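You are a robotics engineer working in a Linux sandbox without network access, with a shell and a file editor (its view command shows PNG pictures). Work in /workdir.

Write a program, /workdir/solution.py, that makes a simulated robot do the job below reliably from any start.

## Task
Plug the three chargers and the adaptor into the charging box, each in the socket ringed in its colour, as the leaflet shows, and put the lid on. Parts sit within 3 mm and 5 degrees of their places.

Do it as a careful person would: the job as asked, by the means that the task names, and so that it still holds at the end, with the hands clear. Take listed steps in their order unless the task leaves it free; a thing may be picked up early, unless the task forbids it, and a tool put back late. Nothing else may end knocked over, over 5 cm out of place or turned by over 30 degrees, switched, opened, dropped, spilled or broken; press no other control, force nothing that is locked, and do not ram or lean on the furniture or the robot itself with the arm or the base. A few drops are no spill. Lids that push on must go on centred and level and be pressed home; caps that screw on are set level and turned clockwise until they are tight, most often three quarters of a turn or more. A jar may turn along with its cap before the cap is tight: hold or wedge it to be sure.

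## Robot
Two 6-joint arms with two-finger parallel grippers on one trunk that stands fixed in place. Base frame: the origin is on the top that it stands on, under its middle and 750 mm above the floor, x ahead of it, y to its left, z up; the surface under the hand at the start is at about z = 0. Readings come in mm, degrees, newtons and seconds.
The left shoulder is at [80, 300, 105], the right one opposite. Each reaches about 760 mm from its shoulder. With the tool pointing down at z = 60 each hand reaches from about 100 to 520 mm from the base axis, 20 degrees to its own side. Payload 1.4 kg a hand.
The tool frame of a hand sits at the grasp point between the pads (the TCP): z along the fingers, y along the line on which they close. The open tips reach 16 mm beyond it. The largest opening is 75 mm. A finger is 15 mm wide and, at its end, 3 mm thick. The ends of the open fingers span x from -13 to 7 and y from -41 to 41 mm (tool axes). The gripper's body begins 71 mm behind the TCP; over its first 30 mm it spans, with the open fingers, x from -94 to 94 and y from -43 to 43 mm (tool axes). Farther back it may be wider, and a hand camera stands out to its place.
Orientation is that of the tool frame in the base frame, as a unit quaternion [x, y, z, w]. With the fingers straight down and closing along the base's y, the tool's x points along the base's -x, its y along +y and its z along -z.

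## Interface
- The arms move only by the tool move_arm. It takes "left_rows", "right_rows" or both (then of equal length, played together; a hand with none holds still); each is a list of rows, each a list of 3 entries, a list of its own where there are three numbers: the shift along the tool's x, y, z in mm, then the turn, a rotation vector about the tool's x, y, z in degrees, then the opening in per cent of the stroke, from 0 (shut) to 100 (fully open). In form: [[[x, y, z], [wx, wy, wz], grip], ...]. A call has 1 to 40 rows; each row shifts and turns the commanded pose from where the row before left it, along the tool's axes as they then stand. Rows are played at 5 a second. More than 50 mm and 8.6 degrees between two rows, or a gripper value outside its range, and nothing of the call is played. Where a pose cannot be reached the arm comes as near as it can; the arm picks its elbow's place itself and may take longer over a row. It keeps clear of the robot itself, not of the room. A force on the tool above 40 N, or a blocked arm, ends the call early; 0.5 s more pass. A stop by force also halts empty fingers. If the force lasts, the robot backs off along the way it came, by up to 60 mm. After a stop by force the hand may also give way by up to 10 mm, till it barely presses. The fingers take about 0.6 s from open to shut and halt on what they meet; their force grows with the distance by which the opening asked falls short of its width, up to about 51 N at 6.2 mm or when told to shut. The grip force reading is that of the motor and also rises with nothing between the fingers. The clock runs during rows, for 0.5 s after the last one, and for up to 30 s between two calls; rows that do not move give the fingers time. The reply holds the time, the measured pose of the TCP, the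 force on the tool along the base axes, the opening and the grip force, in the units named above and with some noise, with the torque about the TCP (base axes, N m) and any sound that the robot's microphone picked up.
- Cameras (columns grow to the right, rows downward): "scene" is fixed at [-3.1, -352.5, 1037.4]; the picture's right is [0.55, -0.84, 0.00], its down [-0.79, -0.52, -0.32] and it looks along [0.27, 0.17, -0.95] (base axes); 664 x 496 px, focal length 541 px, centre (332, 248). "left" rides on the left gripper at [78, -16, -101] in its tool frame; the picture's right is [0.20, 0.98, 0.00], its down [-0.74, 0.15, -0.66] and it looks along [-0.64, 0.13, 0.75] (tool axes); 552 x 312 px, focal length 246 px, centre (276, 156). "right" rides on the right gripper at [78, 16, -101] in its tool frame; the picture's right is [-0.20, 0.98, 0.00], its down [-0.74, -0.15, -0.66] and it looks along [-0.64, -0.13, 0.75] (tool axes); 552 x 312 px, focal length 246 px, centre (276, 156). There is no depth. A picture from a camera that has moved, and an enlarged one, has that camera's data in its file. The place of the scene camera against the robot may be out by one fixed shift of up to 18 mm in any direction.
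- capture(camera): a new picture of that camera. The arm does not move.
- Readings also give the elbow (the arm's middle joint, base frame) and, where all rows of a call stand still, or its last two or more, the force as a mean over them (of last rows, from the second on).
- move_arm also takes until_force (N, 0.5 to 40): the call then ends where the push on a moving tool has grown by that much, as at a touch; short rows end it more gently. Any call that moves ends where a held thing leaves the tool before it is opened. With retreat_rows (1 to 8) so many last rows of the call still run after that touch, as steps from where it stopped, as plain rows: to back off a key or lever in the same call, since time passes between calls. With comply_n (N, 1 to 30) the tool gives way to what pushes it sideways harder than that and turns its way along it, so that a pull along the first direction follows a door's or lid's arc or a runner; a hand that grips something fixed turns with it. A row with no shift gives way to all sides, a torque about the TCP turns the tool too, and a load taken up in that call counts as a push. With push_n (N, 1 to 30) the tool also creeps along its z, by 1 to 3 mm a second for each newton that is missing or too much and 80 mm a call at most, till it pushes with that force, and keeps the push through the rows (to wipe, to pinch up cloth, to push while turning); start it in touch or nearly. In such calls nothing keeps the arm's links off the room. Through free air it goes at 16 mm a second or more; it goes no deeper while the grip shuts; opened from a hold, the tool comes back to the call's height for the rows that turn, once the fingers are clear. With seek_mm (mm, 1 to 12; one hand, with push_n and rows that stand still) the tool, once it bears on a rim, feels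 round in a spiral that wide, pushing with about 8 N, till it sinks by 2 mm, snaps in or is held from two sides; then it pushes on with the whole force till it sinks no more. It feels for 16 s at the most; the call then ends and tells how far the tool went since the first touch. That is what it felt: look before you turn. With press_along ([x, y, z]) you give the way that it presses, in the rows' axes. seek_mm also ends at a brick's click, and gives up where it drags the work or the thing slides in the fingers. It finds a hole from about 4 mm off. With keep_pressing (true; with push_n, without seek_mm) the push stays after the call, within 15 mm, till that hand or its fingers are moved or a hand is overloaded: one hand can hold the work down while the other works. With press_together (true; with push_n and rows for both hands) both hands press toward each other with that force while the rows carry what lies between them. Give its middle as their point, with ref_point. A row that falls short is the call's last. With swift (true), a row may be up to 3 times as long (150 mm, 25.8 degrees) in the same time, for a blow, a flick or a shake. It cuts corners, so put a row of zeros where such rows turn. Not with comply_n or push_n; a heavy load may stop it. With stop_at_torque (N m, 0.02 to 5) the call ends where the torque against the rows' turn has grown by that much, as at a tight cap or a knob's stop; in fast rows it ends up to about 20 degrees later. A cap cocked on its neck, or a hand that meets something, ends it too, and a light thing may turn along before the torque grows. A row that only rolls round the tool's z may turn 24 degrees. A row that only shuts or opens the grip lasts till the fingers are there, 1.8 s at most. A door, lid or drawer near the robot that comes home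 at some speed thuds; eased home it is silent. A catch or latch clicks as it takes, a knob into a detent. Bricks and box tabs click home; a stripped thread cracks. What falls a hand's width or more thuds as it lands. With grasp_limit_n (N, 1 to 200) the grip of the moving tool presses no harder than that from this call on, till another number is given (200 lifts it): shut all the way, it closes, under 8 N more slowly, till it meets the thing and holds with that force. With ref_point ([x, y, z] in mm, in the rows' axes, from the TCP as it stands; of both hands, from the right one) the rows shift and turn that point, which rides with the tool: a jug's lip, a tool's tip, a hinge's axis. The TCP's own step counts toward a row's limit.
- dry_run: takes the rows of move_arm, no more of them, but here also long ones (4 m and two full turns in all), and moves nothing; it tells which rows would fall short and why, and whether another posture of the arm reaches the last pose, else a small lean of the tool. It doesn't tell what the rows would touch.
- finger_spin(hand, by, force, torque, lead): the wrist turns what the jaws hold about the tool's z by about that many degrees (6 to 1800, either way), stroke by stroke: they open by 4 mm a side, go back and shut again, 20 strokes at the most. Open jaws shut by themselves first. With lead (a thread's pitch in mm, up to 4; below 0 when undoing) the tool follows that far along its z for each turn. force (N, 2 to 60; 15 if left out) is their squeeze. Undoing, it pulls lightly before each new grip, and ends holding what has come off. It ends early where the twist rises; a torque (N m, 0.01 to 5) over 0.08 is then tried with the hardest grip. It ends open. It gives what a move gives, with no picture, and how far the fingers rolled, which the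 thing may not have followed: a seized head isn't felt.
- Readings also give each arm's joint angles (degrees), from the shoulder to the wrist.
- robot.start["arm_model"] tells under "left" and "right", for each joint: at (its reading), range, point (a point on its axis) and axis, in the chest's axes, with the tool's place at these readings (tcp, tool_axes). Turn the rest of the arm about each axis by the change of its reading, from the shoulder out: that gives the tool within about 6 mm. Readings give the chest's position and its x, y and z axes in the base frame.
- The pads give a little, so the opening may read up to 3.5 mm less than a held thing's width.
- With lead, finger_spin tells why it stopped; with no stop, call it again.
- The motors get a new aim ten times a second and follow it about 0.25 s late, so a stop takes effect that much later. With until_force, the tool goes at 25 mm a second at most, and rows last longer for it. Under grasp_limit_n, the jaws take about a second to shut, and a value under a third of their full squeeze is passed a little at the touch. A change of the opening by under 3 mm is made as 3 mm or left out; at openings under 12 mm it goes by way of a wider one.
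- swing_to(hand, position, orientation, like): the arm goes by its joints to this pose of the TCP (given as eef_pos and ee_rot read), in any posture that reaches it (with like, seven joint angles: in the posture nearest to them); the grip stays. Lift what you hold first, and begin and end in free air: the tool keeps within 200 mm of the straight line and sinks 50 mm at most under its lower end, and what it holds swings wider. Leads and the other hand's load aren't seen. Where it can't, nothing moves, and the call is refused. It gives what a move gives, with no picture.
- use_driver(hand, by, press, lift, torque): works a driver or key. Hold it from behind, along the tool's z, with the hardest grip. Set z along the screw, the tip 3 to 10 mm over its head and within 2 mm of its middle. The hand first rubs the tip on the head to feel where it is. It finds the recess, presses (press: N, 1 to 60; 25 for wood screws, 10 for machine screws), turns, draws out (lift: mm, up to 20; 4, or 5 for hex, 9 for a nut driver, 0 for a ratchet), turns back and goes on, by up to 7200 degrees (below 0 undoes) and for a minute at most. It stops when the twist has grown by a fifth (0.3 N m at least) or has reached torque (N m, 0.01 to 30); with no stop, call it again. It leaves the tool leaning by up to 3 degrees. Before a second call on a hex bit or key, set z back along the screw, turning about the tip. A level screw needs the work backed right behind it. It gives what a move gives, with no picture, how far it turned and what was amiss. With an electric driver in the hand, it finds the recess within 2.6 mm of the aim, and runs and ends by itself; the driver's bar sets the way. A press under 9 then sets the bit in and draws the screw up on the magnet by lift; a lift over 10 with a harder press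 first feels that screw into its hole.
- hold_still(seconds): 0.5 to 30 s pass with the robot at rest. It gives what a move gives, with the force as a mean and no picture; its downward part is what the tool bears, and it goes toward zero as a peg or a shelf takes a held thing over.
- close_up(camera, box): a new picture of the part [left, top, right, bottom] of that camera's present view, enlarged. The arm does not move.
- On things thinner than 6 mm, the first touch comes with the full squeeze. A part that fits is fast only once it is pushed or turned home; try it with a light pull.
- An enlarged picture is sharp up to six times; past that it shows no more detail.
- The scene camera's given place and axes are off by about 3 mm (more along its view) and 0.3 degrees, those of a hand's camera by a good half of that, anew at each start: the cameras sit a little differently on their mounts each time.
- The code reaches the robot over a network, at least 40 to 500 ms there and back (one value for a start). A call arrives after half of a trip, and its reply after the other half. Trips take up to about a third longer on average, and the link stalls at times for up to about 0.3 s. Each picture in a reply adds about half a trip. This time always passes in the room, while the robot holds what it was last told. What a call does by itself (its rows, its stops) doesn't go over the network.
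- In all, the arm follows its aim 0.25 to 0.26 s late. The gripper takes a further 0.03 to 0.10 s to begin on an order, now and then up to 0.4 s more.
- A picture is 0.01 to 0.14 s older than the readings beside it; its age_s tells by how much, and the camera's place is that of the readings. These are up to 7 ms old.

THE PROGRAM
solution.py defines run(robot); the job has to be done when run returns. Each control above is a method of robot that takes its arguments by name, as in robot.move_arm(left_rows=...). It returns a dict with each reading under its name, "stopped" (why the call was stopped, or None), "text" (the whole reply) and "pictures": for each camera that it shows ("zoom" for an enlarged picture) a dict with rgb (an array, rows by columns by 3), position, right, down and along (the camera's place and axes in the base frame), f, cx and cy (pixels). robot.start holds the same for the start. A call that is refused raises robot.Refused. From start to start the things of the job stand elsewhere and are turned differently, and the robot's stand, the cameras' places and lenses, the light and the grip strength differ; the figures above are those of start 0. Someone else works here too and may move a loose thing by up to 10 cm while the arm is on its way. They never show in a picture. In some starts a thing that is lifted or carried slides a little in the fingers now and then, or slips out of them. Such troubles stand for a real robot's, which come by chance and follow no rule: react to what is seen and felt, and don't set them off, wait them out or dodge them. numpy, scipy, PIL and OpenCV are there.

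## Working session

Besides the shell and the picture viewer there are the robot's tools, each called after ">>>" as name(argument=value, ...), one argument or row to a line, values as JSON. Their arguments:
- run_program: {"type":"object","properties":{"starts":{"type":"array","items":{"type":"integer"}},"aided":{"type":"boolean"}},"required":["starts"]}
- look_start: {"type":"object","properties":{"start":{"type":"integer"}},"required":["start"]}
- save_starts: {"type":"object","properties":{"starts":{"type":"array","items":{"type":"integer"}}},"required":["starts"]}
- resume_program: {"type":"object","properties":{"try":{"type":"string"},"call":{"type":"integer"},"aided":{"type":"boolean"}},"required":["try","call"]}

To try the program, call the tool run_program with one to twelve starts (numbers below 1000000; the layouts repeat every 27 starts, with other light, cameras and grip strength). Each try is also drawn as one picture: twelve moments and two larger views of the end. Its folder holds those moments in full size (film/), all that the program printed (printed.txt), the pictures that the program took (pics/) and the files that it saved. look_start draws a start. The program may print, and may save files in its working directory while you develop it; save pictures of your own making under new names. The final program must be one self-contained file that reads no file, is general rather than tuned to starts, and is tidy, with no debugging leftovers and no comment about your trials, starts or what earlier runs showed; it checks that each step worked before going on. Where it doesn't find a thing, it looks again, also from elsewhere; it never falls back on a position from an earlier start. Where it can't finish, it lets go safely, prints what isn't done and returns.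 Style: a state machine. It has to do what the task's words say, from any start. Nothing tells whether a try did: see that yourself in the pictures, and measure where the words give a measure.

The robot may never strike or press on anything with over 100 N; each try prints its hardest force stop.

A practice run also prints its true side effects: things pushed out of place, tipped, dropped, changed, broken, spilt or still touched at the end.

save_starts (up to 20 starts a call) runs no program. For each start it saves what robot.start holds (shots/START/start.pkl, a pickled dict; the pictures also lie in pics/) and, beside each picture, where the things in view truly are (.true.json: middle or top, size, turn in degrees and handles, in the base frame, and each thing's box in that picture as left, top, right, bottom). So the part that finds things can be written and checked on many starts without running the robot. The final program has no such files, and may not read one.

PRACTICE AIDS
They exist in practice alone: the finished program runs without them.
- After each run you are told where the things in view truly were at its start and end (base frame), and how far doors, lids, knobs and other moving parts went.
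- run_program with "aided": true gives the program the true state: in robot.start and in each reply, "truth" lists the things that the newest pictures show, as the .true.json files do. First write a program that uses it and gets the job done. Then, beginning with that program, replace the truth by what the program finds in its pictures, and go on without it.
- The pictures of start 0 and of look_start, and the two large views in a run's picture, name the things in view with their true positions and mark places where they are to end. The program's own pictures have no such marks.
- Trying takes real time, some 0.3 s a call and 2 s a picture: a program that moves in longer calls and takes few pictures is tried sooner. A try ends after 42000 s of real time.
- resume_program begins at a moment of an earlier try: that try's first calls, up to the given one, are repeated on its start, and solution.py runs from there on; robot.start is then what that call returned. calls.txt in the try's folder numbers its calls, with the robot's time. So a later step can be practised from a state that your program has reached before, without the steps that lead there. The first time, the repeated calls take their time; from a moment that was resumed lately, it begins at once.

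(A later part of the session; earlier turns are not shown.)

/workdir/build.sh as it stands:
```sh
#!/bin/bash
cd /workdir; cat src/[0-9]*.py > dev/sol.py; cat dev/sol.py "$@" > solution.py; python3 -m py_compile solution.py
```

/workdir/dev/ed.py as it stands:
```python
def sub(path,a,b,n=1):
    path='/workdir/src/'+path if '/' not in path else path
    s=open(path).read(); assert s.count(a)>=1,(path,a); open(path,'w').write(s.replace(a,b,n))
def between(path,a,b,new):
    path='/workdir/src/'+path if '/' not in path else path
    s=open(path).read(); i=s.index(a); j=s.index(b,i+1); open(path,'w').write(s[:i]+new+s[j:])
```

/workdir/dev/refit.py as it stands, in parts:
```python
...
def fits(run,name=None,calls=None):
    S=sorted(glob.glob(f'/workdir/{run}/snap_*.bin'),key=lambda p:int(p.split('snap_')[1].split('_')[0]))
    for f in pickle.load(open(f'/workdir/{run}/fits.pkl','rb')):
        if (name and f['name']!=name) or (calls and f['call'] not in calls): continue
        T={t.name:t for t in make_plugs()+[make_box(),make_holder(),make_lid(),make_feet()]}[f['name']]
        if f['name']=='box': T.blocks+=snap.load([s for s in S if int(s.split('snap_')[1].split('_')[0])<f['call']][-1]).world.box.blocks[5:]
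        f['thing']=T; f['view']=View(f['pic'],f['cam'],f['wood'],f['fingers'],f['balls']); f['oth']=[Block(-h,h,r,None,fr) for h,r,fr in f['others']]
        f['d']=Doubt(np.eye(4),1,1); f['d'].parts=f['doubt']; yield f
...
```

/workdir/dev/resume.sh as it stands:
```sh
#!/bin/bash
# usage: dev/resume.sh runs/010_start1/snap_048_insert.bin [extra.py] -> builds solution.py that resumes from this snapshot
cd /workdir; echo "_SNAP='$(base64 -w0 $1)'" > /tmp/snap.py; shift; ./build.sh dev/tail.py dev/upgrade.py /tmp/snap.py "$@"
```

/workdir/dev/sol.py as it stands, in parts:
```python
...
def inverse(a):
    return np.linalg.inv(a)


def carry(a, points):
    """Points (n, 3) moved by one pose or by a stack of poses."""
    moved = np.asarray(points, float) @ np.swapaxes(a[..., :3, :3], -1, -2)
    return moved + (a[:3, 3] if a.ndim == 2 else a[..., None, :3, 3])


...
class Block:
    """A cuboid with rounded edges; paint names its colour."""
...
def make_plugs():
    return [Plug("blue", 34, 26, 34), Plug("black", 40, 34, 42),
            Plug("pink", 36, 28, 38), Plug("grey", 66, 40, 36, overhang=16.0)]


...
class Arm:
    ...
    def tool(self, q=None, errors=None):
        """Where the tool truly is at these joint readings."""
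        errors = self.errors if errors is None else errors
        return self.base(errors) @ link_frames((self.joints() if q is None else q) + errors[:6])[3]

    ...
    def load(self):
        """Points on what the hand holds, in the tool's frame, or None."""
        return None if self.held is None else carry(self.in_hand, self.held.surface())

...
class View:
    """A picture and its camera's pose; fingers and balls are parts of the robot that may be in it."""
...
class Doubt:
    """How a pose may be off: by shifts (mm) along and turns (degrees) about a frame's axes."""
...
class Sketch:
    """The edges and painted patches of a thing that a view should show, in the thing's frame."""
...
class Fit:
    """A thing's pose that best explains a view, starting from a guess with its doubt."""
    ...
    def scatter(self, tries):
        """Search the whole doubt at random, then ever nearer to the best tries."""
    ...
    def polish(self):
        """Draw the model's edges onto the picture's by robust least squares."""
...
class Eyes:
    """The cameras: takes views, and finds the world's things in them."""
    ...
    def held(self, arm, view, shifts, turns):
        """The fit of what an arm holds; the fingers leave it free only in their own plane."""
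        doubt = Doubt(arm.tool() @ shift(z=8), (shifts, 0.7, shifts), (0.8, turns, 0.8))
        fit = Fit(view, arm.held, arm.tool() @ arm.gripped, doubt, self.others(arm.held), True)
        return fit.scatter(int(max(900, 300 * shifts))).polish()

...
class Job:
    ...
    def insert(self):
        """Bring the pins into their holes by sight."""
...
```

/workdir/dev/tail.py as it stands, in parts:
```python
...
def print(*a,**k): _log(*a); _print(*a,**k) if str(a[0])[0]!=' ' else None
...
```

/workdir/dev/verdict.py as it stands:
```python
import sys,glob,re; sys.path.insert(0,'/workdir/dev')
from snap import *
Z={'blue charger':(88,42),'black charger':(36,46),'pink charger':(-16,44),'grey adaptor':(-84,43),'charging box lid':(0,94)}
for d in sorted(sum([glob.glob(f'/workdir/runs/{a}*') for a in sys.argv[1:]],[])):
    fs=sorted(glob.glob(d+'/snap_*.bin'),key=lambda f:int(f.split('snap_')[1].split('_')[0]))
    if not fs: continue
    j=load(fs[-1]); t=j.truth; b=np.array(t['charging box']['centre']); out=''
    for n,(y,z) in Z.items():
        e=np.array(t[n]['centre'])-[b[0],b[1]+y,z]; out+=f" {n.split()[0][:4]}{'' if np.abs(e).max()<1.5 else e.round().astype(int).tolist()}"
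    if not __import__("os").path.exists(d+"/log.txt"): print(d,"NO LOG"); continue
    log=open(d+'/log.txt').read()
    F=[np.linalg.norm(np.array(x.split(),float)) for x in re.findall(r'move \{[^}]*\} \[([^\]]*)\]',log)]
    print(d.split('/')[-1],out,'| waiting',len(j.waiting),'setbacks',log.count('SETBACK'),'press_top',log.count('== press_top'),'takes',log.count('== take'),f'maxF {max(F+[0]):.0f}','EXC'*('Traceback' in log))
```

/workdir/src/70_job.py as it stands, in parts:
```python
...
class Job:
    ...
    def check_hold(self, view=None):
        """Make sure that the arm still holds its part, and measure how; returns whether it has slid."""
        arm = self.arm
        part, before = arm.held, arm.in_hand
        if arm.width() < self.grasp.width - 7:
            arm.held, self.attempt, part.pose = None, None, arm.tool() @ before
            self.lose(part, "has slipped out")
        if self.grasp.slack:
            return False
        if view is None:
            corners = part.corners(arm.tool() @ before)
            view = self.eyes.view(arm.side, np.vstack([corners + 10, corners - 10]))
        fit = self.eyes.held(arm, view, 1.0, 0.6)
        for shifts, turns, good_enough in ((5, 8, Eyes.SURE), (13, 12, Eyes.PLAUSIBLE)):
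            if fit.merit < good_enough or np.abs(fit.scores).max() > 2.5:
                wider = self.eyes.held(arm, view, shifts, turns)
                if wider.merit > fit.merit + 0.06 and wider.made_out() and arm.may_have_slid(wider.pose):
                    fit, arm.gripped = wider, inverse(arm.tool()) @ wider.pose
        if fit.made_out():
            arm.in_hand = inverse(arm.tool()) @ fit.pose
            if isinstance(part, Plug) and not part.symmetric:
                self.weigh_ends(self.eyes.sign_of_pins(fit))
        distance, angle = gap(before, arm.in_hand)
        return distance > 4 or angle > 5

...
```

```bash
cd /workdir; cat > dev/tier3.py <<'EOF'
import sys,glob,pickle,itertools,gc; sys.path.insert(0,'dev')
from sol import *
np.set_printoptions(precision=0,suppress=True)
plugs={p.name:p for p in make_plugs()}
def mid(t,P): return carry(P,(t.middle[0],0,(t.size[2]-19)/2))
for f in sorted(glob.glob('runs/0[5-8]*/fits.pkl')):
    try: fits=pickle.load(open(f,'rb'))
    except Exception as e: continue
    for c,g in itertools.groupby([d for d in fits if d['held'] and d['name']!='lid' and d['truth']],lambda d:d['call']):
        g=list(g)
        if len(g)!=2: continue
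        t=plugs[g[0]['name']]; d=g[0]; v=View(d['pic'],d['cam'],d['wood'],d['fingers'],d['balls'])
        others=[Block(-h,h,radius=r,frame=fr) for h,r,fr in d['others']]; fr=d['doubt'][0][0]
        def merit(d):
            s=Sketch(v,t,d['pose'],others,True); return s.merit(d['pose'][None],0)[0]
        m0,m1=merit(g[0]),merit(g[1])
        if not (m1>m0+0.06 and m1<0.57): continue
        w=Fit(v,t,g[1]['pose'],Doubt(fr,(13,0.7,13),(0.8,12,0.8)),others,True).scatter(3900).polish()
        T=np.array(d['truth']['centre']); e=lambda P:np.linalg.norm(mid(t,P)-T)
        print(f[5:-9],c,t.name,f'{m0:.2f}/{m1:.2f} e{e(g[1]["pose"]):.0f} -> {w.merit:.2f} e{e(w.pose):.0f}','ADOPT'*bool(w.merit>m1+0.06))
    del fits; gc.collect()
EOF
grep -n "def __init__" src/10_geometry.py; timeout 550 python3 dev/tier3.py
```

```text
110:    def __init__(self, low, high, radius=0.0, paint=None, frame=None):
166:    def __init__(self, foot, radius, height):
056_start400 401 grey 0.45/0.52 e2 -> 0.49 e2 
058_start1 733 grey 0.48/0.55 e2 -> 0.56 e2 
058_start10 1212 grey 0.46/0.55 e2 -> 0.55 e2 
058_start3 243 black 0.26/0.44 e29 -> 0.73 e3 ADOPT
058_start3 248 black 0.43/0.55 e21 -> 0.72 e2 ADOPT
059_start17 555 black 0.45/0.57 e3 -> 0.40 e3 
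080_start434 476 grey 0.47/0.55 e3 -> 0.55 e3 
080_start442 209 black 0.37/0.50 e4 -> 0.52 e5 
080_start444 347 grey 0.39/0.48 e1 -> 0.38 e1 
087_start1001 617 grey 0.32/0.50 e10 -> 0.45 e10 
089_start464 343 black 0.45/0.53 e6 -> 0.53 e6 
089_start466 200 black 0.27/0.35 e26 -> 0.66 e5 ADOPT
089_start466 205 black 0.24/0.45 e20 -> 0.52 e19 ADOPT
089_start466 218 black 0.36/0.42 e13 -> 0.52 e21 ADOPT
```

```bash
cd /workdir; python3 - <<'EOF'
import sys; sys.path.insert(0,'dev')
from ed import *
sub('70_job.py','''        fit = self.eyes.held(arm, view, 1.0, 0.6)
        for shifts, turns, good_enough in ((5, 8, Eyes.SURE), (13, 12, Eyes.PLAUSIBLE)):
''','''        fit, good_enough = self.eyes.held(arm, view, 1.0, 0.6), Eyes.SURE
        for shifts, turns in ((5, 8), (13, 12)):
''')
sub('70_job.py','''                    fit, arm.gripped = wider, inverse(arm.tool()) @ wider.pose
''','''                    fit, arm.gripped = wider, inverse(arm.tool()) @ wider.pose
                else:
                    good_enough = Eyes.PLAUSIBLE  # nothing points to a slide
''')
EOF
dev/resume.sh runs/089_start466/snap_198_insert.bin
```

```text
(no output)
```

>>> resume_program(
  try="089_start466",
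  call=198,
  aided=true,
)

```text
start 466: the program ran to its end; ended at 1237 s after 487 calls; force stops 0; side effects: none; picture: runs/090_start466/film.png
truly, at the start (base frame, mm): blue charger middle [140.0, -28.0, 13.0], turned 34.0 degrees; black charger middle [201.0, -213.0, 17.0], turned 5.0 degrees; pink charger middle [166.0, 163.0, 14.0], turned -25.0 degrees; grey adaptor middle [321.0, -265.0, 20.0], turned 86.0 degrees; charging box lid middle [267.0, 318.0, 18.0], turned -8.0 degrees; battery cover middle [350.0, 450.0, 8.0], turned -105.0 degrees; charger holder middle [320.0, -155.0, 14.0], turned -90.0 degrees; charging box cord middle [543.0, -148.0, 21.0]; leaflet middle [583.0, 110.0, 133.0], turned -90.0 degrees; charging box middle [270.0, 80.0, 41.0], turned -90.0 degrees; camera body middle [337.0, 534.0, 18.0], turned -78.0 degrees; steel thumb nut middle [225.0, 550.0, 8.0], turned 90.0 degrees; leaflet middle [559.0, 690.0, 133.0], turned -90.0 degrees
truly, at the end (base frame, mm): blue charger middle [270.0, 168.0, 42.0], turned -90.0 degrees; charging box lid middle [271.0, 81.0, 94.0], turned -90.0 degrees; camera battery middle [230.0, 460.0, 14.0], turned -15.0 degrees; steel thumb nut middle [225.0, 550.0, 8.0], turned 90.0 degrees; battery cover middle [350.0, 450.0, 8.0], turned -105.0 degrees; camera body middle [337.0, 534.0, 18.0], turned -78.0 degrees; charger holder middle [320.0, -151.0, 14.0], turned -92.0 degrees; charging box cord middle [544.0, -147.0, 21.0]; charging box middle [270.0, 80.0, 41.0], turned -90.0 degrees; leaflet middle [559.0, 690.0, 133.0], turned -90.0 degrees
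setback insert the left arm was stopped in row 11 (left hand): the held thing left the tool; the commanded pose is now the measured one; setback withdraw the black part has slipped out; setback take the black part is not where it was; setback set_down the right arm was stopped in row 8 (right hand): the held thing left the tool; the commanded pose is now the measured one; setback withdraw the black part has slipped out; setback cover the left arm was stopped in row 4 (left hand): the held thing left the tool; the commanded pose is now the measured one; setback withdraw the lid part has slipped out;
```

```bash
cd /workdir && ./build.sh && cp solution.py dev/clean_091.py && wc -l solution.py && awk 'length>120' solution.py | wc -l && python3 -m py_compile solution.py && diff dev/clean_088.py solution.py; python3 dev/verdict.py 090 2>&1 | tail -20
```

```text
2375 solution.py
0
1916,1917c1916,1919
<             fits.append(Fit(view, thing, where, Doubt(where, shifts, turns)).scatter(3000).polish())
<             if fits[-1].merit > Eyes.SURE + 0.1:
---
>             fit = Fit(view, thing, where, Doubt(where, shifts, turns)).scatter(3000).polish()
>             if fit.merit > Eyes.PLAUSIBLE or (fit.share() > 0.3 and fit.edges()[1] > 0.68):
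>                 fits.append(fit)
>             if fit.merit > Eyes.SURE + 0.1:
1919,1920c1921
<         best = max(fits, key=lambda fit: fit.merit)
<         return best.pose if best.merit > Eyes.PLAUSIBLE else None
---
>         return max(fits, key=lambda fit: fit.merit).pose if fits else None
2058,2059c2059,2060
<         fit = self.eyes.held(arm, view, 1.0, 0.6)
<         for shifts, turns, good_enough in ((5, 8, Eyes.SURE), (13, 12, Eyes.PLAUSIBLE)):
---
>         fit, good_enough = self.eyes.held(arm, view, 1.0, 0.6), Eyes.SURE
>         for shifts, turns in ((5, 8), (13, 12)):
2063a2065,2066
>                 else:
>                     good_enough = Eyes.PLAUSIBLE  # nothing points to a slide
090_start466  blue blac pink grey char | waiting 0 setbacks 7 press_top 0 takes 13 maxF 22 
```

>>> run_program(
  starts=[473,474,475,476,477,478,479,480,481,482,483,485],
  aided=false,
)

```text
start 473: the program ran to its end; ended at 740 s after 473 calls; force stops 0; side effects: none; picture: runs/091_start473/film.png
truly, at the start (base frame, mm): blue charger middle [392.0, -413.0, 13.0], turned 135.0 degrees; black charger middle [134.0, -435.0, 17.0], turned -40.0 degrees; pink charger middle [385.0, -309.0, 14.0], turned -105.0 degrees; grey adaptor middle [132.0, -647.0, 25.0], turned 58.0 degrees; charging box lid middle [245.0, -87.0, 18.0], turned -12.0 degrees; leaflet middle [559.0, 290.0, 133.0], turned -90.0 degrees; charging box middle [270.0, -320.0, 41.0], turned -90.0 degrees; leaflet middle [598.0, -290.0, 133.0], turned -90.0 degrees; camera body middle [337.0, 134.0, 18.0], turned -78.0 degrees; camera bracket middle [356.0, 488.0, 9.0], turned -96.0 degrees; steel thumb nut middle [225.0, 150.0, 8.0], turned 90.0 degrees; battery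 cover middle [350.0, 50.0, 8.0], turned -105.0 degrees; camera battery middle [230.0, 60.0, 14.0], turned -15.0 degrees; charging box cord middle [543.0, -548.0, 21.0]; charger holder middle [259.0, -585.0, 14.0], turned -89.0 degrees
truly, at the end (base frame, mm): charging box lid middle [269.0, -321.0, 94.0], turned 90.0 degrees; charging box middle [270.0, -320.0, 41.0], turned -90.0 degrees; camera bracket middle [356.0, 488.0, 9.0], turned -96.0 degrees; charger holder middle [261.0, -592.0, 14.0], turned -88.0 degrees; steel thumb nut middle [225.0, 150.0, 8.0], turned 90.0 degrees; leaflet middle [598.0, -290.0, 133.0], turned -90.0 degrees; charging box cord middle [543.0, -548.0, 21.0]; camera body middle [337.0, 134.0, 18.0], turned -78.0 degrees; leaflet middle [559.0, 290.0, 133.0], turned -90.0 degrees; camera battery middle [230.0, 60.0, 14.0], turned -15.0 degrees

start 474: the program ran to its end; ended at 934 s after 489 calls; force stops 0; side effects: none; picture: runs/091_start474/film.png
truly, at the start (base frame, mm): blue charger middle [388.0, 137.0, 13.0], turned -39.0 degrees; black charger middle [177.0, -211.0, 19.0], turned 99.0 degrees; pink charger middle [294.0, -101.0, 14.0], turned 120.0 degrees; grey adaptor middle [365.0, -268.0, 20.0], turned 83.0 degrees; charging box lid middle [255.0, 307.0, 18.0], turned 4.0 degrees; battery cover middle [350.0, 450.0, 8.0], turned -105.0 degrees; charger holder middle [320.0, -155.0, 14.0], turned -90.0 degrees; charging box cord middle [543.0, -148.0, 21.0]; leaflet middle [585.0, 119.0, 133.0], turned -90.0 degrees; charging box middle [270.0, 80.0, 41.0], turned -90.0 degrees; camera body middle [337.0, 534.0, 18.0], turned -78.0 degrees; charging box plug middle [687.0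, -220.0, 160.0], turned -90.0 degrees; leaflet middle [559.0, 690.0, 133.0], turned -90.0 degrees
truly, at the end (base frame, mm): charging box lid middle [269.0, 80.0, 94.0], turned -90.0 degrees; camera battery middle [230.0, 460.0, 14.0], turned -15.0 degrees; steel thumb nut middle [225.0, 550.0, 8.0], turned 90.0 degrees; battery cover middle [350.0, 450.0, 8.0], turned -105.0 degrees; camera body middle [337.0, 534.0, 18.0], turned -78.0 degrees; charger holder middle [320.0, -154.0, 14.0], turned -90.0 degrees; charging box cord middle [543.0, -148.0, 21.0]; charging box middle [270.0, 80.0, 41.0], turned -90.0 degrees; leaflet middle [559.0, 690.0, 133.0], turned -90.0 degrees

start 475: the program ran to its end; ended at 1101 s after 601 calls; force stops 0; side effects: none; picture: runs/091_start475/film.png
truly, at the start (base frame, mm): blue charger middle [386.0, -555.0, 35.0], turned 180.0 degrees; black charger middle [64.0, -599.0, 17.0], turned -27.0 degrees; pink charger middle [346.0, -271.0, 14.0], turned 76.0 degrees; grey adaptor middle [240.0, -555.0, 36.0], turned 180.0 degrees; charging box lid middle [261.0, -80.0, 18.0], turned -13.0 degrees; leaflet middle [509.0, 290.0, 133.0], turned -90.0 degrees; leaflet middle [530.0, -226.0, 133.0], turned -91.0 degrees; charging box middle [220.0, -320.0, 41.0], turned -90.0 degrees; camera body middle [287.0, 134.0, 18.0], turned -78.0 degrees; camera bracket middle [306.0, 488.0, 9.0], turned -96.0 degrees; battery cover middle [300.0, 50.0, 8.0], turned -105.0 degrees; steel thumb nut middle [175.0, 150.0, 8.0], turned 90.0 degrees; charging box cord middle [493.0, -548.0, 21.0]; charger holder middle [270.0, -555.0, 14.0], turned -90.0 degrees; camera battery middle [180.0, 60.0,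 14.0], turned -15.0 degrees; charging box plug middle [637.0, -620.0, 160.0], turned -90.0 degrees
truly, at the end (base frame, mm): blue charger middle [220.0, -232.0, 42.0], turned -90.0 degrees; charging box lid middle [221.0, -319.0, 94.0], turned -90.0 degrees; charging box middle [220.0, -320.0, 41.0], turned -90.0 degrees; camera bracket middle [306.0, 488.0, 9.0], turned -96.0 degrees; charger holder middle [270.0, -554.0, 14.0], turned -91.0 degrees; leaflet middle [530.0, -226.0, 133.0], turned -91.0 degrees; charging box cord middle [493.0, -548.0, 21.0]; steel thumb nut middle [175.0, 150.0, 8.0], turned 90.0 degrees; leaflet middle [509.0, 290.0, 133.0], turned -90.0 degrees; camera body middle [287.0, 134.0, 18.0], turned -78.0 degrees; camera battery middle [180.0, 60.0, 14.0], turned -15.0 degrees

start 476: the program ran to its end; ended at 1687 s after 685 calls; force stops 0; side effects: none; picture: runs/091_start476/film.png
truly, at the start (base frame, mm): blue charger middle [209.0, -100.0, 13.0], turned -108.0 degrees; black charger middle [124.0, -87.0, 17.0], turned 118.0 degrees; pink charger middle [111.0, 54.0, 14.0], turned 112.0 degrees; grey adaptor middle [275.0, -280.0, 20.0], turned -180.0 degrees; charging box lid middle [273.0, 310.0, 18.0], turned 4.0 degrees; charger holder middle [320.0, -155.0, 14.0], turned -90.0 degrees; battery cover middle [350.0, 450.0, 8.0], turned -105.0 degrees; charging box cord middle [543.0, -148.0, 21.0]; leaflet middle [577.0, 127.0, 133.0], turned -91.0 degrees; charging box middle [270.0, 80.0, 41.0], turned -90.0 degrees; camera body middle [337.0, 534.0, 18.0], turned -78.0 degrees; charging box plug middle [687.0, -220.0, 160.0], turned -90.0 degrees; leaflet middle [559.0, 690.0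, 133.0], turned -90.0 degrees
truly, at the end (base frame, mm): blue charger middle [270.0, 168.0, 42.0], turned -90.0 degrees; charging box lid middle [270.0, 80.0, 94.0], turned -90.0 degrees; camera battery middle [230.0, 460.0, 14.0], turned -15.0 degrees; steel thumb nut middle [225.0, 550.0, 8.0], turned 90.0 degrees; camera body middle [337.0, 534.0, 18.0], turned -78.0 degrees; battery cover middle [350.0, 450.0, 8.0], turned -105.0 degrees; charger holder middle [320.0, -154.0, 14.0], turned -89.0 degrees; charging box cord middle [543.0, -148.0, 21.0]; charging box middle [270.0, 80.0, 41.0], turned -90.0 degrees; leaflet middle [559.0, 690.0, 133.0], turned -90.0 degrees

start 477: the program ran to its end; ended at 701 s after 472 calls; force stops 0; side effects: none; picture: runs/091_start477/film.png
truly, at the start (base frame, mm): blue charger middle [101.0, -568.0, 13.0], turned -95.0 degrees; black charger middle [52.0, -450.0, 17.0], turned -11.0 degrees; pink charger middle [434.0, -409.0, 14.0], turned 73.0 degrees; grey adaptor middle [363.0, -668.0, 20.0], turned 153.0 degrees; charging box lid middle [282.0, -77.0, 18.0], turned 12.0 degrees; leaflet middle [559.0, 290.0, 133.0], turned -90.0 degrees; charging box middle [270.0, -320.0, 41.0], turned -90.0 degrees; camera body middle [337.0, 134.0, 18.0], turned -78.0 degrees; leaflet middle [601.0, -295.0, 133.0], turned -90.0 degrees; camera bracket middle [356.0, 488.0, 9.0], turned -96.0 degrees; steel thumb nut middle [225.0, 150.0, 8.0], turned 90.0 degrees; battery cover middle [350.0, 50.0, 8.0], turned -105.0 degrees; charger holder middle [320.0, -555.0, 14.0], turned -90.0 degrees; camera battery middle [230.0, 60.0, 14.0], turned -15.0 degrees; charging box cord middle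 [543.0, -548.0, 21.0]; charging box plug middle [687.0, -620.0, 160.0], turned -90.0 degrees
truly, at the end (base frame, mm): charging box lid middle [269.0, -320.0, 94.0], turned 90.0 degrees; wrist cuff middle [235.0, 440.0, 44.0], turned -82.0 degrees; charging box middle [270.0, -320.0, 41.0], turned -90.0 degrees; camera bracket middle [356.0, 488.0, 9.0], turned -96.0 degrees; charger holder middle [320.0, -555.0, 14.0], turned -90.0 degrees; leaflet middle [601.0, -295.0, 133.0], turned -90.0 degrees; steel thumb nut middle [225.0, 150.0, 8.0], turned 90.0 degrees; charging box cord middle [543.0, -548.0, 21.0]; camera body middle [337.0, 134.0, 18.0], turned -78.0 degrees; leaflet middle [559.0, 290.0, 133.0], turned -90.0 degrees; camera battery middle [230.0, 60.0, 14.0], turned -15.0 degrees

start 478: the program ran to its end; ended at 866 s after 475 calls; force stops 0; side effects: none; picture: runs/091_start478/film.png
truly, at the start (base frame, mm): blue charger middle [152.0, -176.0, 13.0], turned 6.0 degrees; black charger middle [358.0, -482.0, 17.0], turned 82.0 degrees; pink charger middle [157.0, -472.0, 14.0], turned 177.0 degrees; grey adaptor middle [432.0, -13.0, 20.0], turned 118.0 degrees; charging box lid middle [330.0, 119.0, 18.0], turned -2.0 degrees; camera body middle [337.0, 334.0, 18.0], turned -78.0 degrees; battery cover middle [350.0, 250.0, 8.0], turned -105.0 degrees; charger holder middle [320.0, -355.0, 14.0], turned -90.0 degrees; charging box cord middle [543.0, -348.0, 21.0]; camera battery middle [230.0, 260.0, 14.0], turned -15.0 degrees; steel thumb nut middle [225.0, 350.0, 8.0], turned 90.0 degrees; charging box middle [270.0, -120.0, 41.0], turned -90.0 degrees; leaflet middle [559.0, 490.0, 133.0], turned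 -90.0 degrees; leaflet middle [598.0, -68.0, 133.0], turned -91.0 degrees; charging box plug middle [687.0, -420.0, 160.0], turned -90.0 degrees; wrist cuff middle [235.0, 640.0, 44.0], turned -82.0 degrees
truly, at the end (base frame, mm): charging box lid middle [269.0, -120.0, 94.0], turned -90.0 degrees; charger holder middle [320.0, -356.0, 14.0], turned -90.0 degrees; steel thumb nut middle [225.0, 350.0, 8.0], turned 90.0 degrees; camera body middle [337.0, 334.0, 18.0], turned -78.0 degrees; camera battery middle [230.0, 260.0, 14.0], turned -15.0 degrees; charging box middle [270.0, -120.0, 41.0], turned -90.0 degrees; battery cover middle [350.0, 250.0, 8.0], turned -105.0 degrees; camera bracket middle [356.0, 688.0, 9.0], turned -96.0 degrees; charging box cord middle [543.0, -348.0, 21.0]; leaflet middle [559.0, 490.0, 133.0], turned -90.0 degrees; charging box plug middle [687.0, -420.0, 160.0], turned -90.0 degrees

start 479: the program ran to its end; ended at 896 s after 588 calls; force stops 0; side effects: none; picture: runs/091_start479/film.png
truly, at the start (base frame, mm): blue charger middle [417.0, -1.0, 13.0], turned 74.0 degrees; black charger middle [142.0, 38.0, 17.0], turned 88.0 degrees; pink charger middle [285.0, -95.0, 14.0], turned -121.0 degrees; grey adaptor middle [239.0, -277.0, 20.0], turned 41.0 degrees; charging box lid middle [251.0, 300.0, 18.0], turned -2.0 degrees; battery cover middle [350.0, 450.0, 8.0], turned -105.0 degrees; charger holder middle [320.0, -155.0, 14.0], turned -90.0 degrees; charging box cord middle [543.0, -148.0, 21.0]; leaflet middle [593.0, 139.0, 133.0], turned -91.0 degrees; charging box middle [270.0, 80.0, 41.0], turned -90.0 degrees; camera body middle [337.0, 534.0, 18.0], turned -78.0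 degrees; steel thumb nut middle [225.0, 550.0, 8.0], turned 90.0 degrees; leaflet middle [559.0, 690.0, 133.0], turned -90.0 degrees
truly, at the end (base frame, mm): blue charger middle [270.0, 168.0, 42.0], turned -90.0 degrees; charging box lid middle [270.0, 80.0, 94.0], turned -90.0 degrees; camera battery middle [230.0, 460.0, 14.0], turned -15.0 degrees; steel thumb nut middle [225.0, 550.0, 8.0], turned 90.0 degrees; battery cover middle [350.0, 450.0, 8.0], turned -105.0 degrees; camera body middle [337.0, 534.0, 18.0], turned -78.0 degrees; charger holder middle [320.0, -154.0, 14.0], turned -90.0 degrees; charging box cord middle [543.0, -148.0, 21.0]; charging box middle [270.0, 80.0, 41.0], turned -90.0 degrees; leaflet middle [559.0, 690.0, 133.0], turned -90.0 degrees

start 480: the program ran to its end; ended at 1143 s after 664 calls; force stops 0; side effects: none; picture: runs/091_start480/film.png
truly, at the start (base frame, mm): blue charger middle [352.0, -146.0, 13.0], turned -140.0 degrees; black charger middle [48.0, -480.0, 17.0], turned -124.0 degrees; pink charger middle [321.0, -455.0, 37.0], turned -180.0 degrees; grey adaptor middle [83.0, -152.0, 20.0], turned -7.0 degrees; charging box lid middle [233.0, 47.0, 18.0], turned -179.0 degrees; leaflet middle [509.0, 390.0, 133.0], turned -90.0 degrees; camera body middle [287.0, 234.0, 18.0], turned -78.0 degrees; leaflet middle [536.0, -161.0, 133.0], turned -86.0 degrees; battery cover middle [300.0, 150.0, 8.0], turned -105.0 degrees; charging box cord middle [493.0, -448.0, 21.0]; charging box middle [220.0, -220.0, 41.0], turned -90.0 degrees; charger holder middle [270.0, -455.0, 14.0], turned -90.0 degrees; steel thumb nut middle [175.0, 250.0, 8.0], turned 90.0 degrees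; camera battery middle [180.0, 160.0, 14.0], turned -15.0 degrees; camera bracket middle [306.0, 588.0, 9.0], turned -96.0 degrees; charging box plug middle [637.0, -520.0, 160.0], turned -90.0 degrees
truly, at the end (base frame, mm): blue charger middle [220.0, -132.0, 42.0], turned 90.0 degrees; black charger middle [220.0, -184.0, 46.0], turned 90.0 degrees; pink charger middle [220.0, -236.0, 44.0], turned -90.0 degrees; grey adaptor middle [220.0, -304.0, 43.0], turned 90.0 degrees; charging box lid middle [220.0, -220.0, 94.0], turned -90.0 degrees; charger holder middle [270.0, -454.0, 14.0], turned -90.0 degrees; charging box middle [220.0, -220.0, 41.0], turned -90.0 degrees; steel thumb nut middle [175.0, 250.0, 8.0], turned 90.0 degrees; camera body middle [287.0, 234.0, 18.0], turned -78.0 degrees; charging box cord middle [493.0, -448.0, 21.0]; leaflet middle [509.0, 390.0, 133.0], turned -90.0 degrees; camera battery middle [180.0, 160.0, 14.0], turned -15.0 degrees; battery cover middle [300.0, 150.0, 8.0], turned -105.0 degrees; leaflet middle [536.0, -161.0, 133.0], turned -86.0 degrees; charging box plug middle [637.0, -520.0, 160.0], turned -90.0 degrees

start 481: the program ran to its end; ended at 498 s after 342 calls; force stops 0; side effects: none; picture: runs/091_start481/film.png
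truly, at the start (base frame, mm): blue charger middle [432.0, -545.0, 35.0], turned 179.0 degrees; black charger middle [29.0, -533.0, 17.0], turned -6.0 degrees; pink charger middle [438.0, -226.0, 14.0], turned -161.0 degrees; grey adaptor middle [390.0, -642.0, 20.0], turned -162.0 degrees; charging box lid middle [238.0, -79.0, 18.0], turned 13.0 degrees; leaflet middle [559.0, 290.0, 133.0], turned -90.0 degrees; charger holder middle [316.0, -543.0, 14.0], turned -91.0 degrees; camera body middle [337.0, 134.0, 18.0], turned -78.0 degrees; camera bracket middle [356.0, 488.0, 9.0], turned -96.0 degrees; steel thumb nut middle [225.0, 150.0, 8.0], turned 90.0 degrees; battery cover middle [350.0, 50.0, 8.0], turned -105.0 degrees; camera battery middle [230.0, 60.0, 14.0], turned -15.0 degrees; charging box middle [270.0, -320.0, 41.0], turned -90.0 degrees; charging box cord middle [543.0, -548.0, 21.0]
truly, at the end (base frame, mm): charging box lid middle [270.0, -320.0, 94.0], turned 90.0 degrees; charging box middle [270.0, -320.0, 41.0], turned -90.0 degrees; camera bracket middle [356.0, 488.0, 9.0], turned -96.0 degrees; charger holder middle [316.0, -547.0, 14.0], turned -92.0 degrees; steel thumb nut middle [225.0, 150.0, 8.0], turned 90.0 degrees; leaflet middle [599.0, -286.0, 133.0], turned -89.0 degrees; charging box cord middle [543.0, -548.0, 21.0]; camera body middle [337.0, 134.0, 18.0], turned -78.0 degrees; leaflet middle [559.0, 290.0, 133.0], turned -90.0 degrees; camera battery middle [230.0, 60.0, 14.0], turned -15.0 degrees

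start 482: the program ran to its end; ended at 815 s after 462 calls; force stops 0; side effects: none; picture: runs/091_start482/film.png
truly, at the start (base frame, mm): blue charger middle [417.0, 45.0, 13.0], turned -18.0 degrees; black charger middle [127.0, -140.0, 17.0], turned -96.0 degrees; pink charger middle [154.0, 14.0, 14.0], turned 148.0 degrees; grey adaptor middle [235.0, -257.0, 20.0], turned -4.0 degrees; charging box lid middle [319.0, 337.0, 18.0], turned 2.0 degrees; battery cover middle [350.0, 450.0, 8.0], turned -105.0 degrees; charger holder middle [320.0, -155.0, 14.0], turned -90.0 degrees; charging box cord middle [543.0, -148.0, 21.0]; leaflet middle [590.0, 118.0, 133.0], turned -93.0 degrees; charging box middle [270.0, 80.0, 41.0], turned -90.0 degrees; camera body middle [337.0, 534.0, 18.0], turned -78.0 degrees; charging box plug middle [687.0, -220.0, 160.0], turned -90.0 degrees; steel thumb nut middle [225.0, 550.0, 8.0], turned 90.0 degrees; leaflet middle [559.0, 690.0, 133.0], turned -90.0 degrees
truly, at the end (base frame, mm): charging box lid middle [269.0, 81.0, 94.0], turned -90.0 degrees; camera battery middle [230.0, 460.0, 14.0], turned -15.0 degrees; steel thumb nut middle [225.0, 550.0, 8.0], turned 90.0 degrees; battery cover middle [350.0, 450.0, 8.0], turned -105.0 degrees; camera body middle [337.0, 534.0, 18.0], turned -78.0 degrees; charger holder middle [320.0, -155.0, 14.0], turned -91.0 degrees; charging box cord middle [543.0, -148.0, 21.0]; charging box middle [270.0, 80.0, 41.0], turned -90.0 degrees; leaflet middle [559.0, 690.0, 133.0], turned -90.0 degrees

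start 483: the program ran to its end; ended at 1178 s after 605 calls; force stops 0; side effects: wc camera was pushed out of place; picture: runs/091_start483/film.png
truly, at the start (base frame, mm): blue charger middle [404.0, -4.0, 13.0], turned 81.0 degrees; black charger middle [123.0, 54.0, 17.0], turned -157.0 degrees; pink charger middle [38.0, -126.0, 14.0], turned -3.0 degrees; grey adaptor middle [275.0, -258.0, 20.0], turned 45.0 degrees; charging box lid middle [307.0, 341.0, 18.0], turned -5.0 degrees; battery cover middle [350.0, 450.0, 8.0], turned -105.0 degrees; charger holder middle [320.0, -155.0, 14.0], turned -90.0 degrees; leaflet middle [599.0, 200.0, 133.0], turned -91.0 degrees; charging box cord middle [543.0, -148.0, 21.0]; camera battery middle [230.0, 460.0, 14.0], turned -15.0 degrees; charging box middle [270.0, 80.0, 41.0], turned -90.0 degrees; camera body middle [337.0, 534.0, 18.0], turned -78.0 degrees; charging box plug middle [687.0, -220.0, 160.0], turned -90.0 degrees; steel thumb nut middle [225.0, 550.0, 8.0], turned 90.0 degrees; leaflet middle [559.0, 690.0, 133.0], turned -90.0 degrees
truly, at the end (base frame, mm): grey adaptor middle [301.0, -76.0, 22.0], turned -4.0 degrees; charging box lid middle [270.0, 80.0, 94.0], turned -90.0 degrees; camera battery middle [230.0, 460.0, 14.0], turned -15.0 degrees; steel thumb nut middle [225.0, 550.0, 8.0], turned 90.0 degrees; battery cover middle [350.0, 450.0, 8.0], turned -105.0 degrees; charger holder middle [320.0, -155.0, 14.0], turned -90.0 degrees; charging box cord middle [543.0, -148.0, 21.0]; charging box middle [270.0, 80.0, 41.0], turned -90.0 degrees; leaflet middle [559.0, 690.0, 133.0], turned -90.0 degrees

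start 485: the program ran to its end; ended at 864 s after 525 calls; force stops 0; side effects: none; picture: runs/091_start485/film.png
truly, at the start (base frame, mm): blue charger middle [135.0, -604.0, 13.0], turned 178.0 degrees; black charger middle [417.0, -464.0, 17.0], turned -51.0 degrees; pink charger middle [236.0, -591.0, 14.0], turned 31.0 degrees; grey adaptor middle [99.0, -509.0, 20.0], turned -144.0 degrees; charging box lid middle [253.0, -181.0, 18.0], turned 11.0 degrees; camera bracket middle [356.0, 388.0, 9.0], turned -96.0 degrees; leaflet middle [559.0, 190.0, 133.0], turned -90.0 degrees; wrist cuff middle [235.0, 340.0, 44.0], turned -82.0 degrees; leaflet middle [576.0, -385.0, 133.0], turned -90.0 degrees; charging box middle [270.0, -420.0, 41.0], turned -90.0 degrees; battery cover middle [350.0, -50.0, 8.0], turned -105.0 degrees; camera body middle [337.0, 34.0, 18.0], turned -78.0 degrees; steel thumb nut middle [225.0, 50.0, 8.0], turned 90.0 degrees; camera battery middle [230.0, -40.0, 14.0], turned -15.0 degrees; charger holder middle [320.0, -655.0, 14.0], turned -90.0 degrees; charging box cord middle [543.0, -648.0, 21.0]
truly, at the end (base frame, mm): charging box lid middle [270.0, -421.0, 94.0], turned -90.0 degrees; charging box middle [270.0, -420.0, 41.0], turned -90.0 degrees; marker block middle [240.0, 435.0, 16.0], turned -100.0 degrees; wrist cuff middle [235.0, 340.0, 44.0], turned -82.0 degrees; camera bracket middle [356.0, 388.0, 9.0], turned -96.0 degrees; leaflet middle [576.0, -385.0, 133.0], turned -90.0 degrees; charger holder middle [320.0, -655.0, 14.0], turned -91.0 degrees; camera battery middle [230.0, -40.0, 14.0], turned -15.0 degrees; battery cover middle [350.0, -50.0, 8.0], turned -105.0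 degrees; charging box cord middle [543.0, -648.0, 21.0]; steel thumb nut middle [225.0, 50.0, 8.0], turned 90.0 degrees
```

```bash
cd /workdir && for d in runs/091_start*; do echo "$d: $(cat $d/printed.txt | head -5 | tr '\n' '|')"; done; ls runs/091_start483/pics | wc -l; ls runs/091_start483/pics | grep scene.png | tr '\n' ' '; head -3 runs/091_start483/calls.txt
```

```text
runs/091_start473: 
runs/091_start474: 
runs/091_start475: 
runs/091_start476: 
runs/091_start477: 
runs/091_start478: 
runs/091_start479: 
runs/091_start480: 
runs/091_start481: 
runs/091_start482: 
runs/091_start483: 
runs/091_start485: 
382
000_scene.png 001_scene.png 002_scene.png 019_scene.png 322_scene.png 482_scene.png 518_scene.png 527_scene.png 536_scene.png 1 0.1 s capture
2 0.5 s capture
3 2.1 s close_up
```

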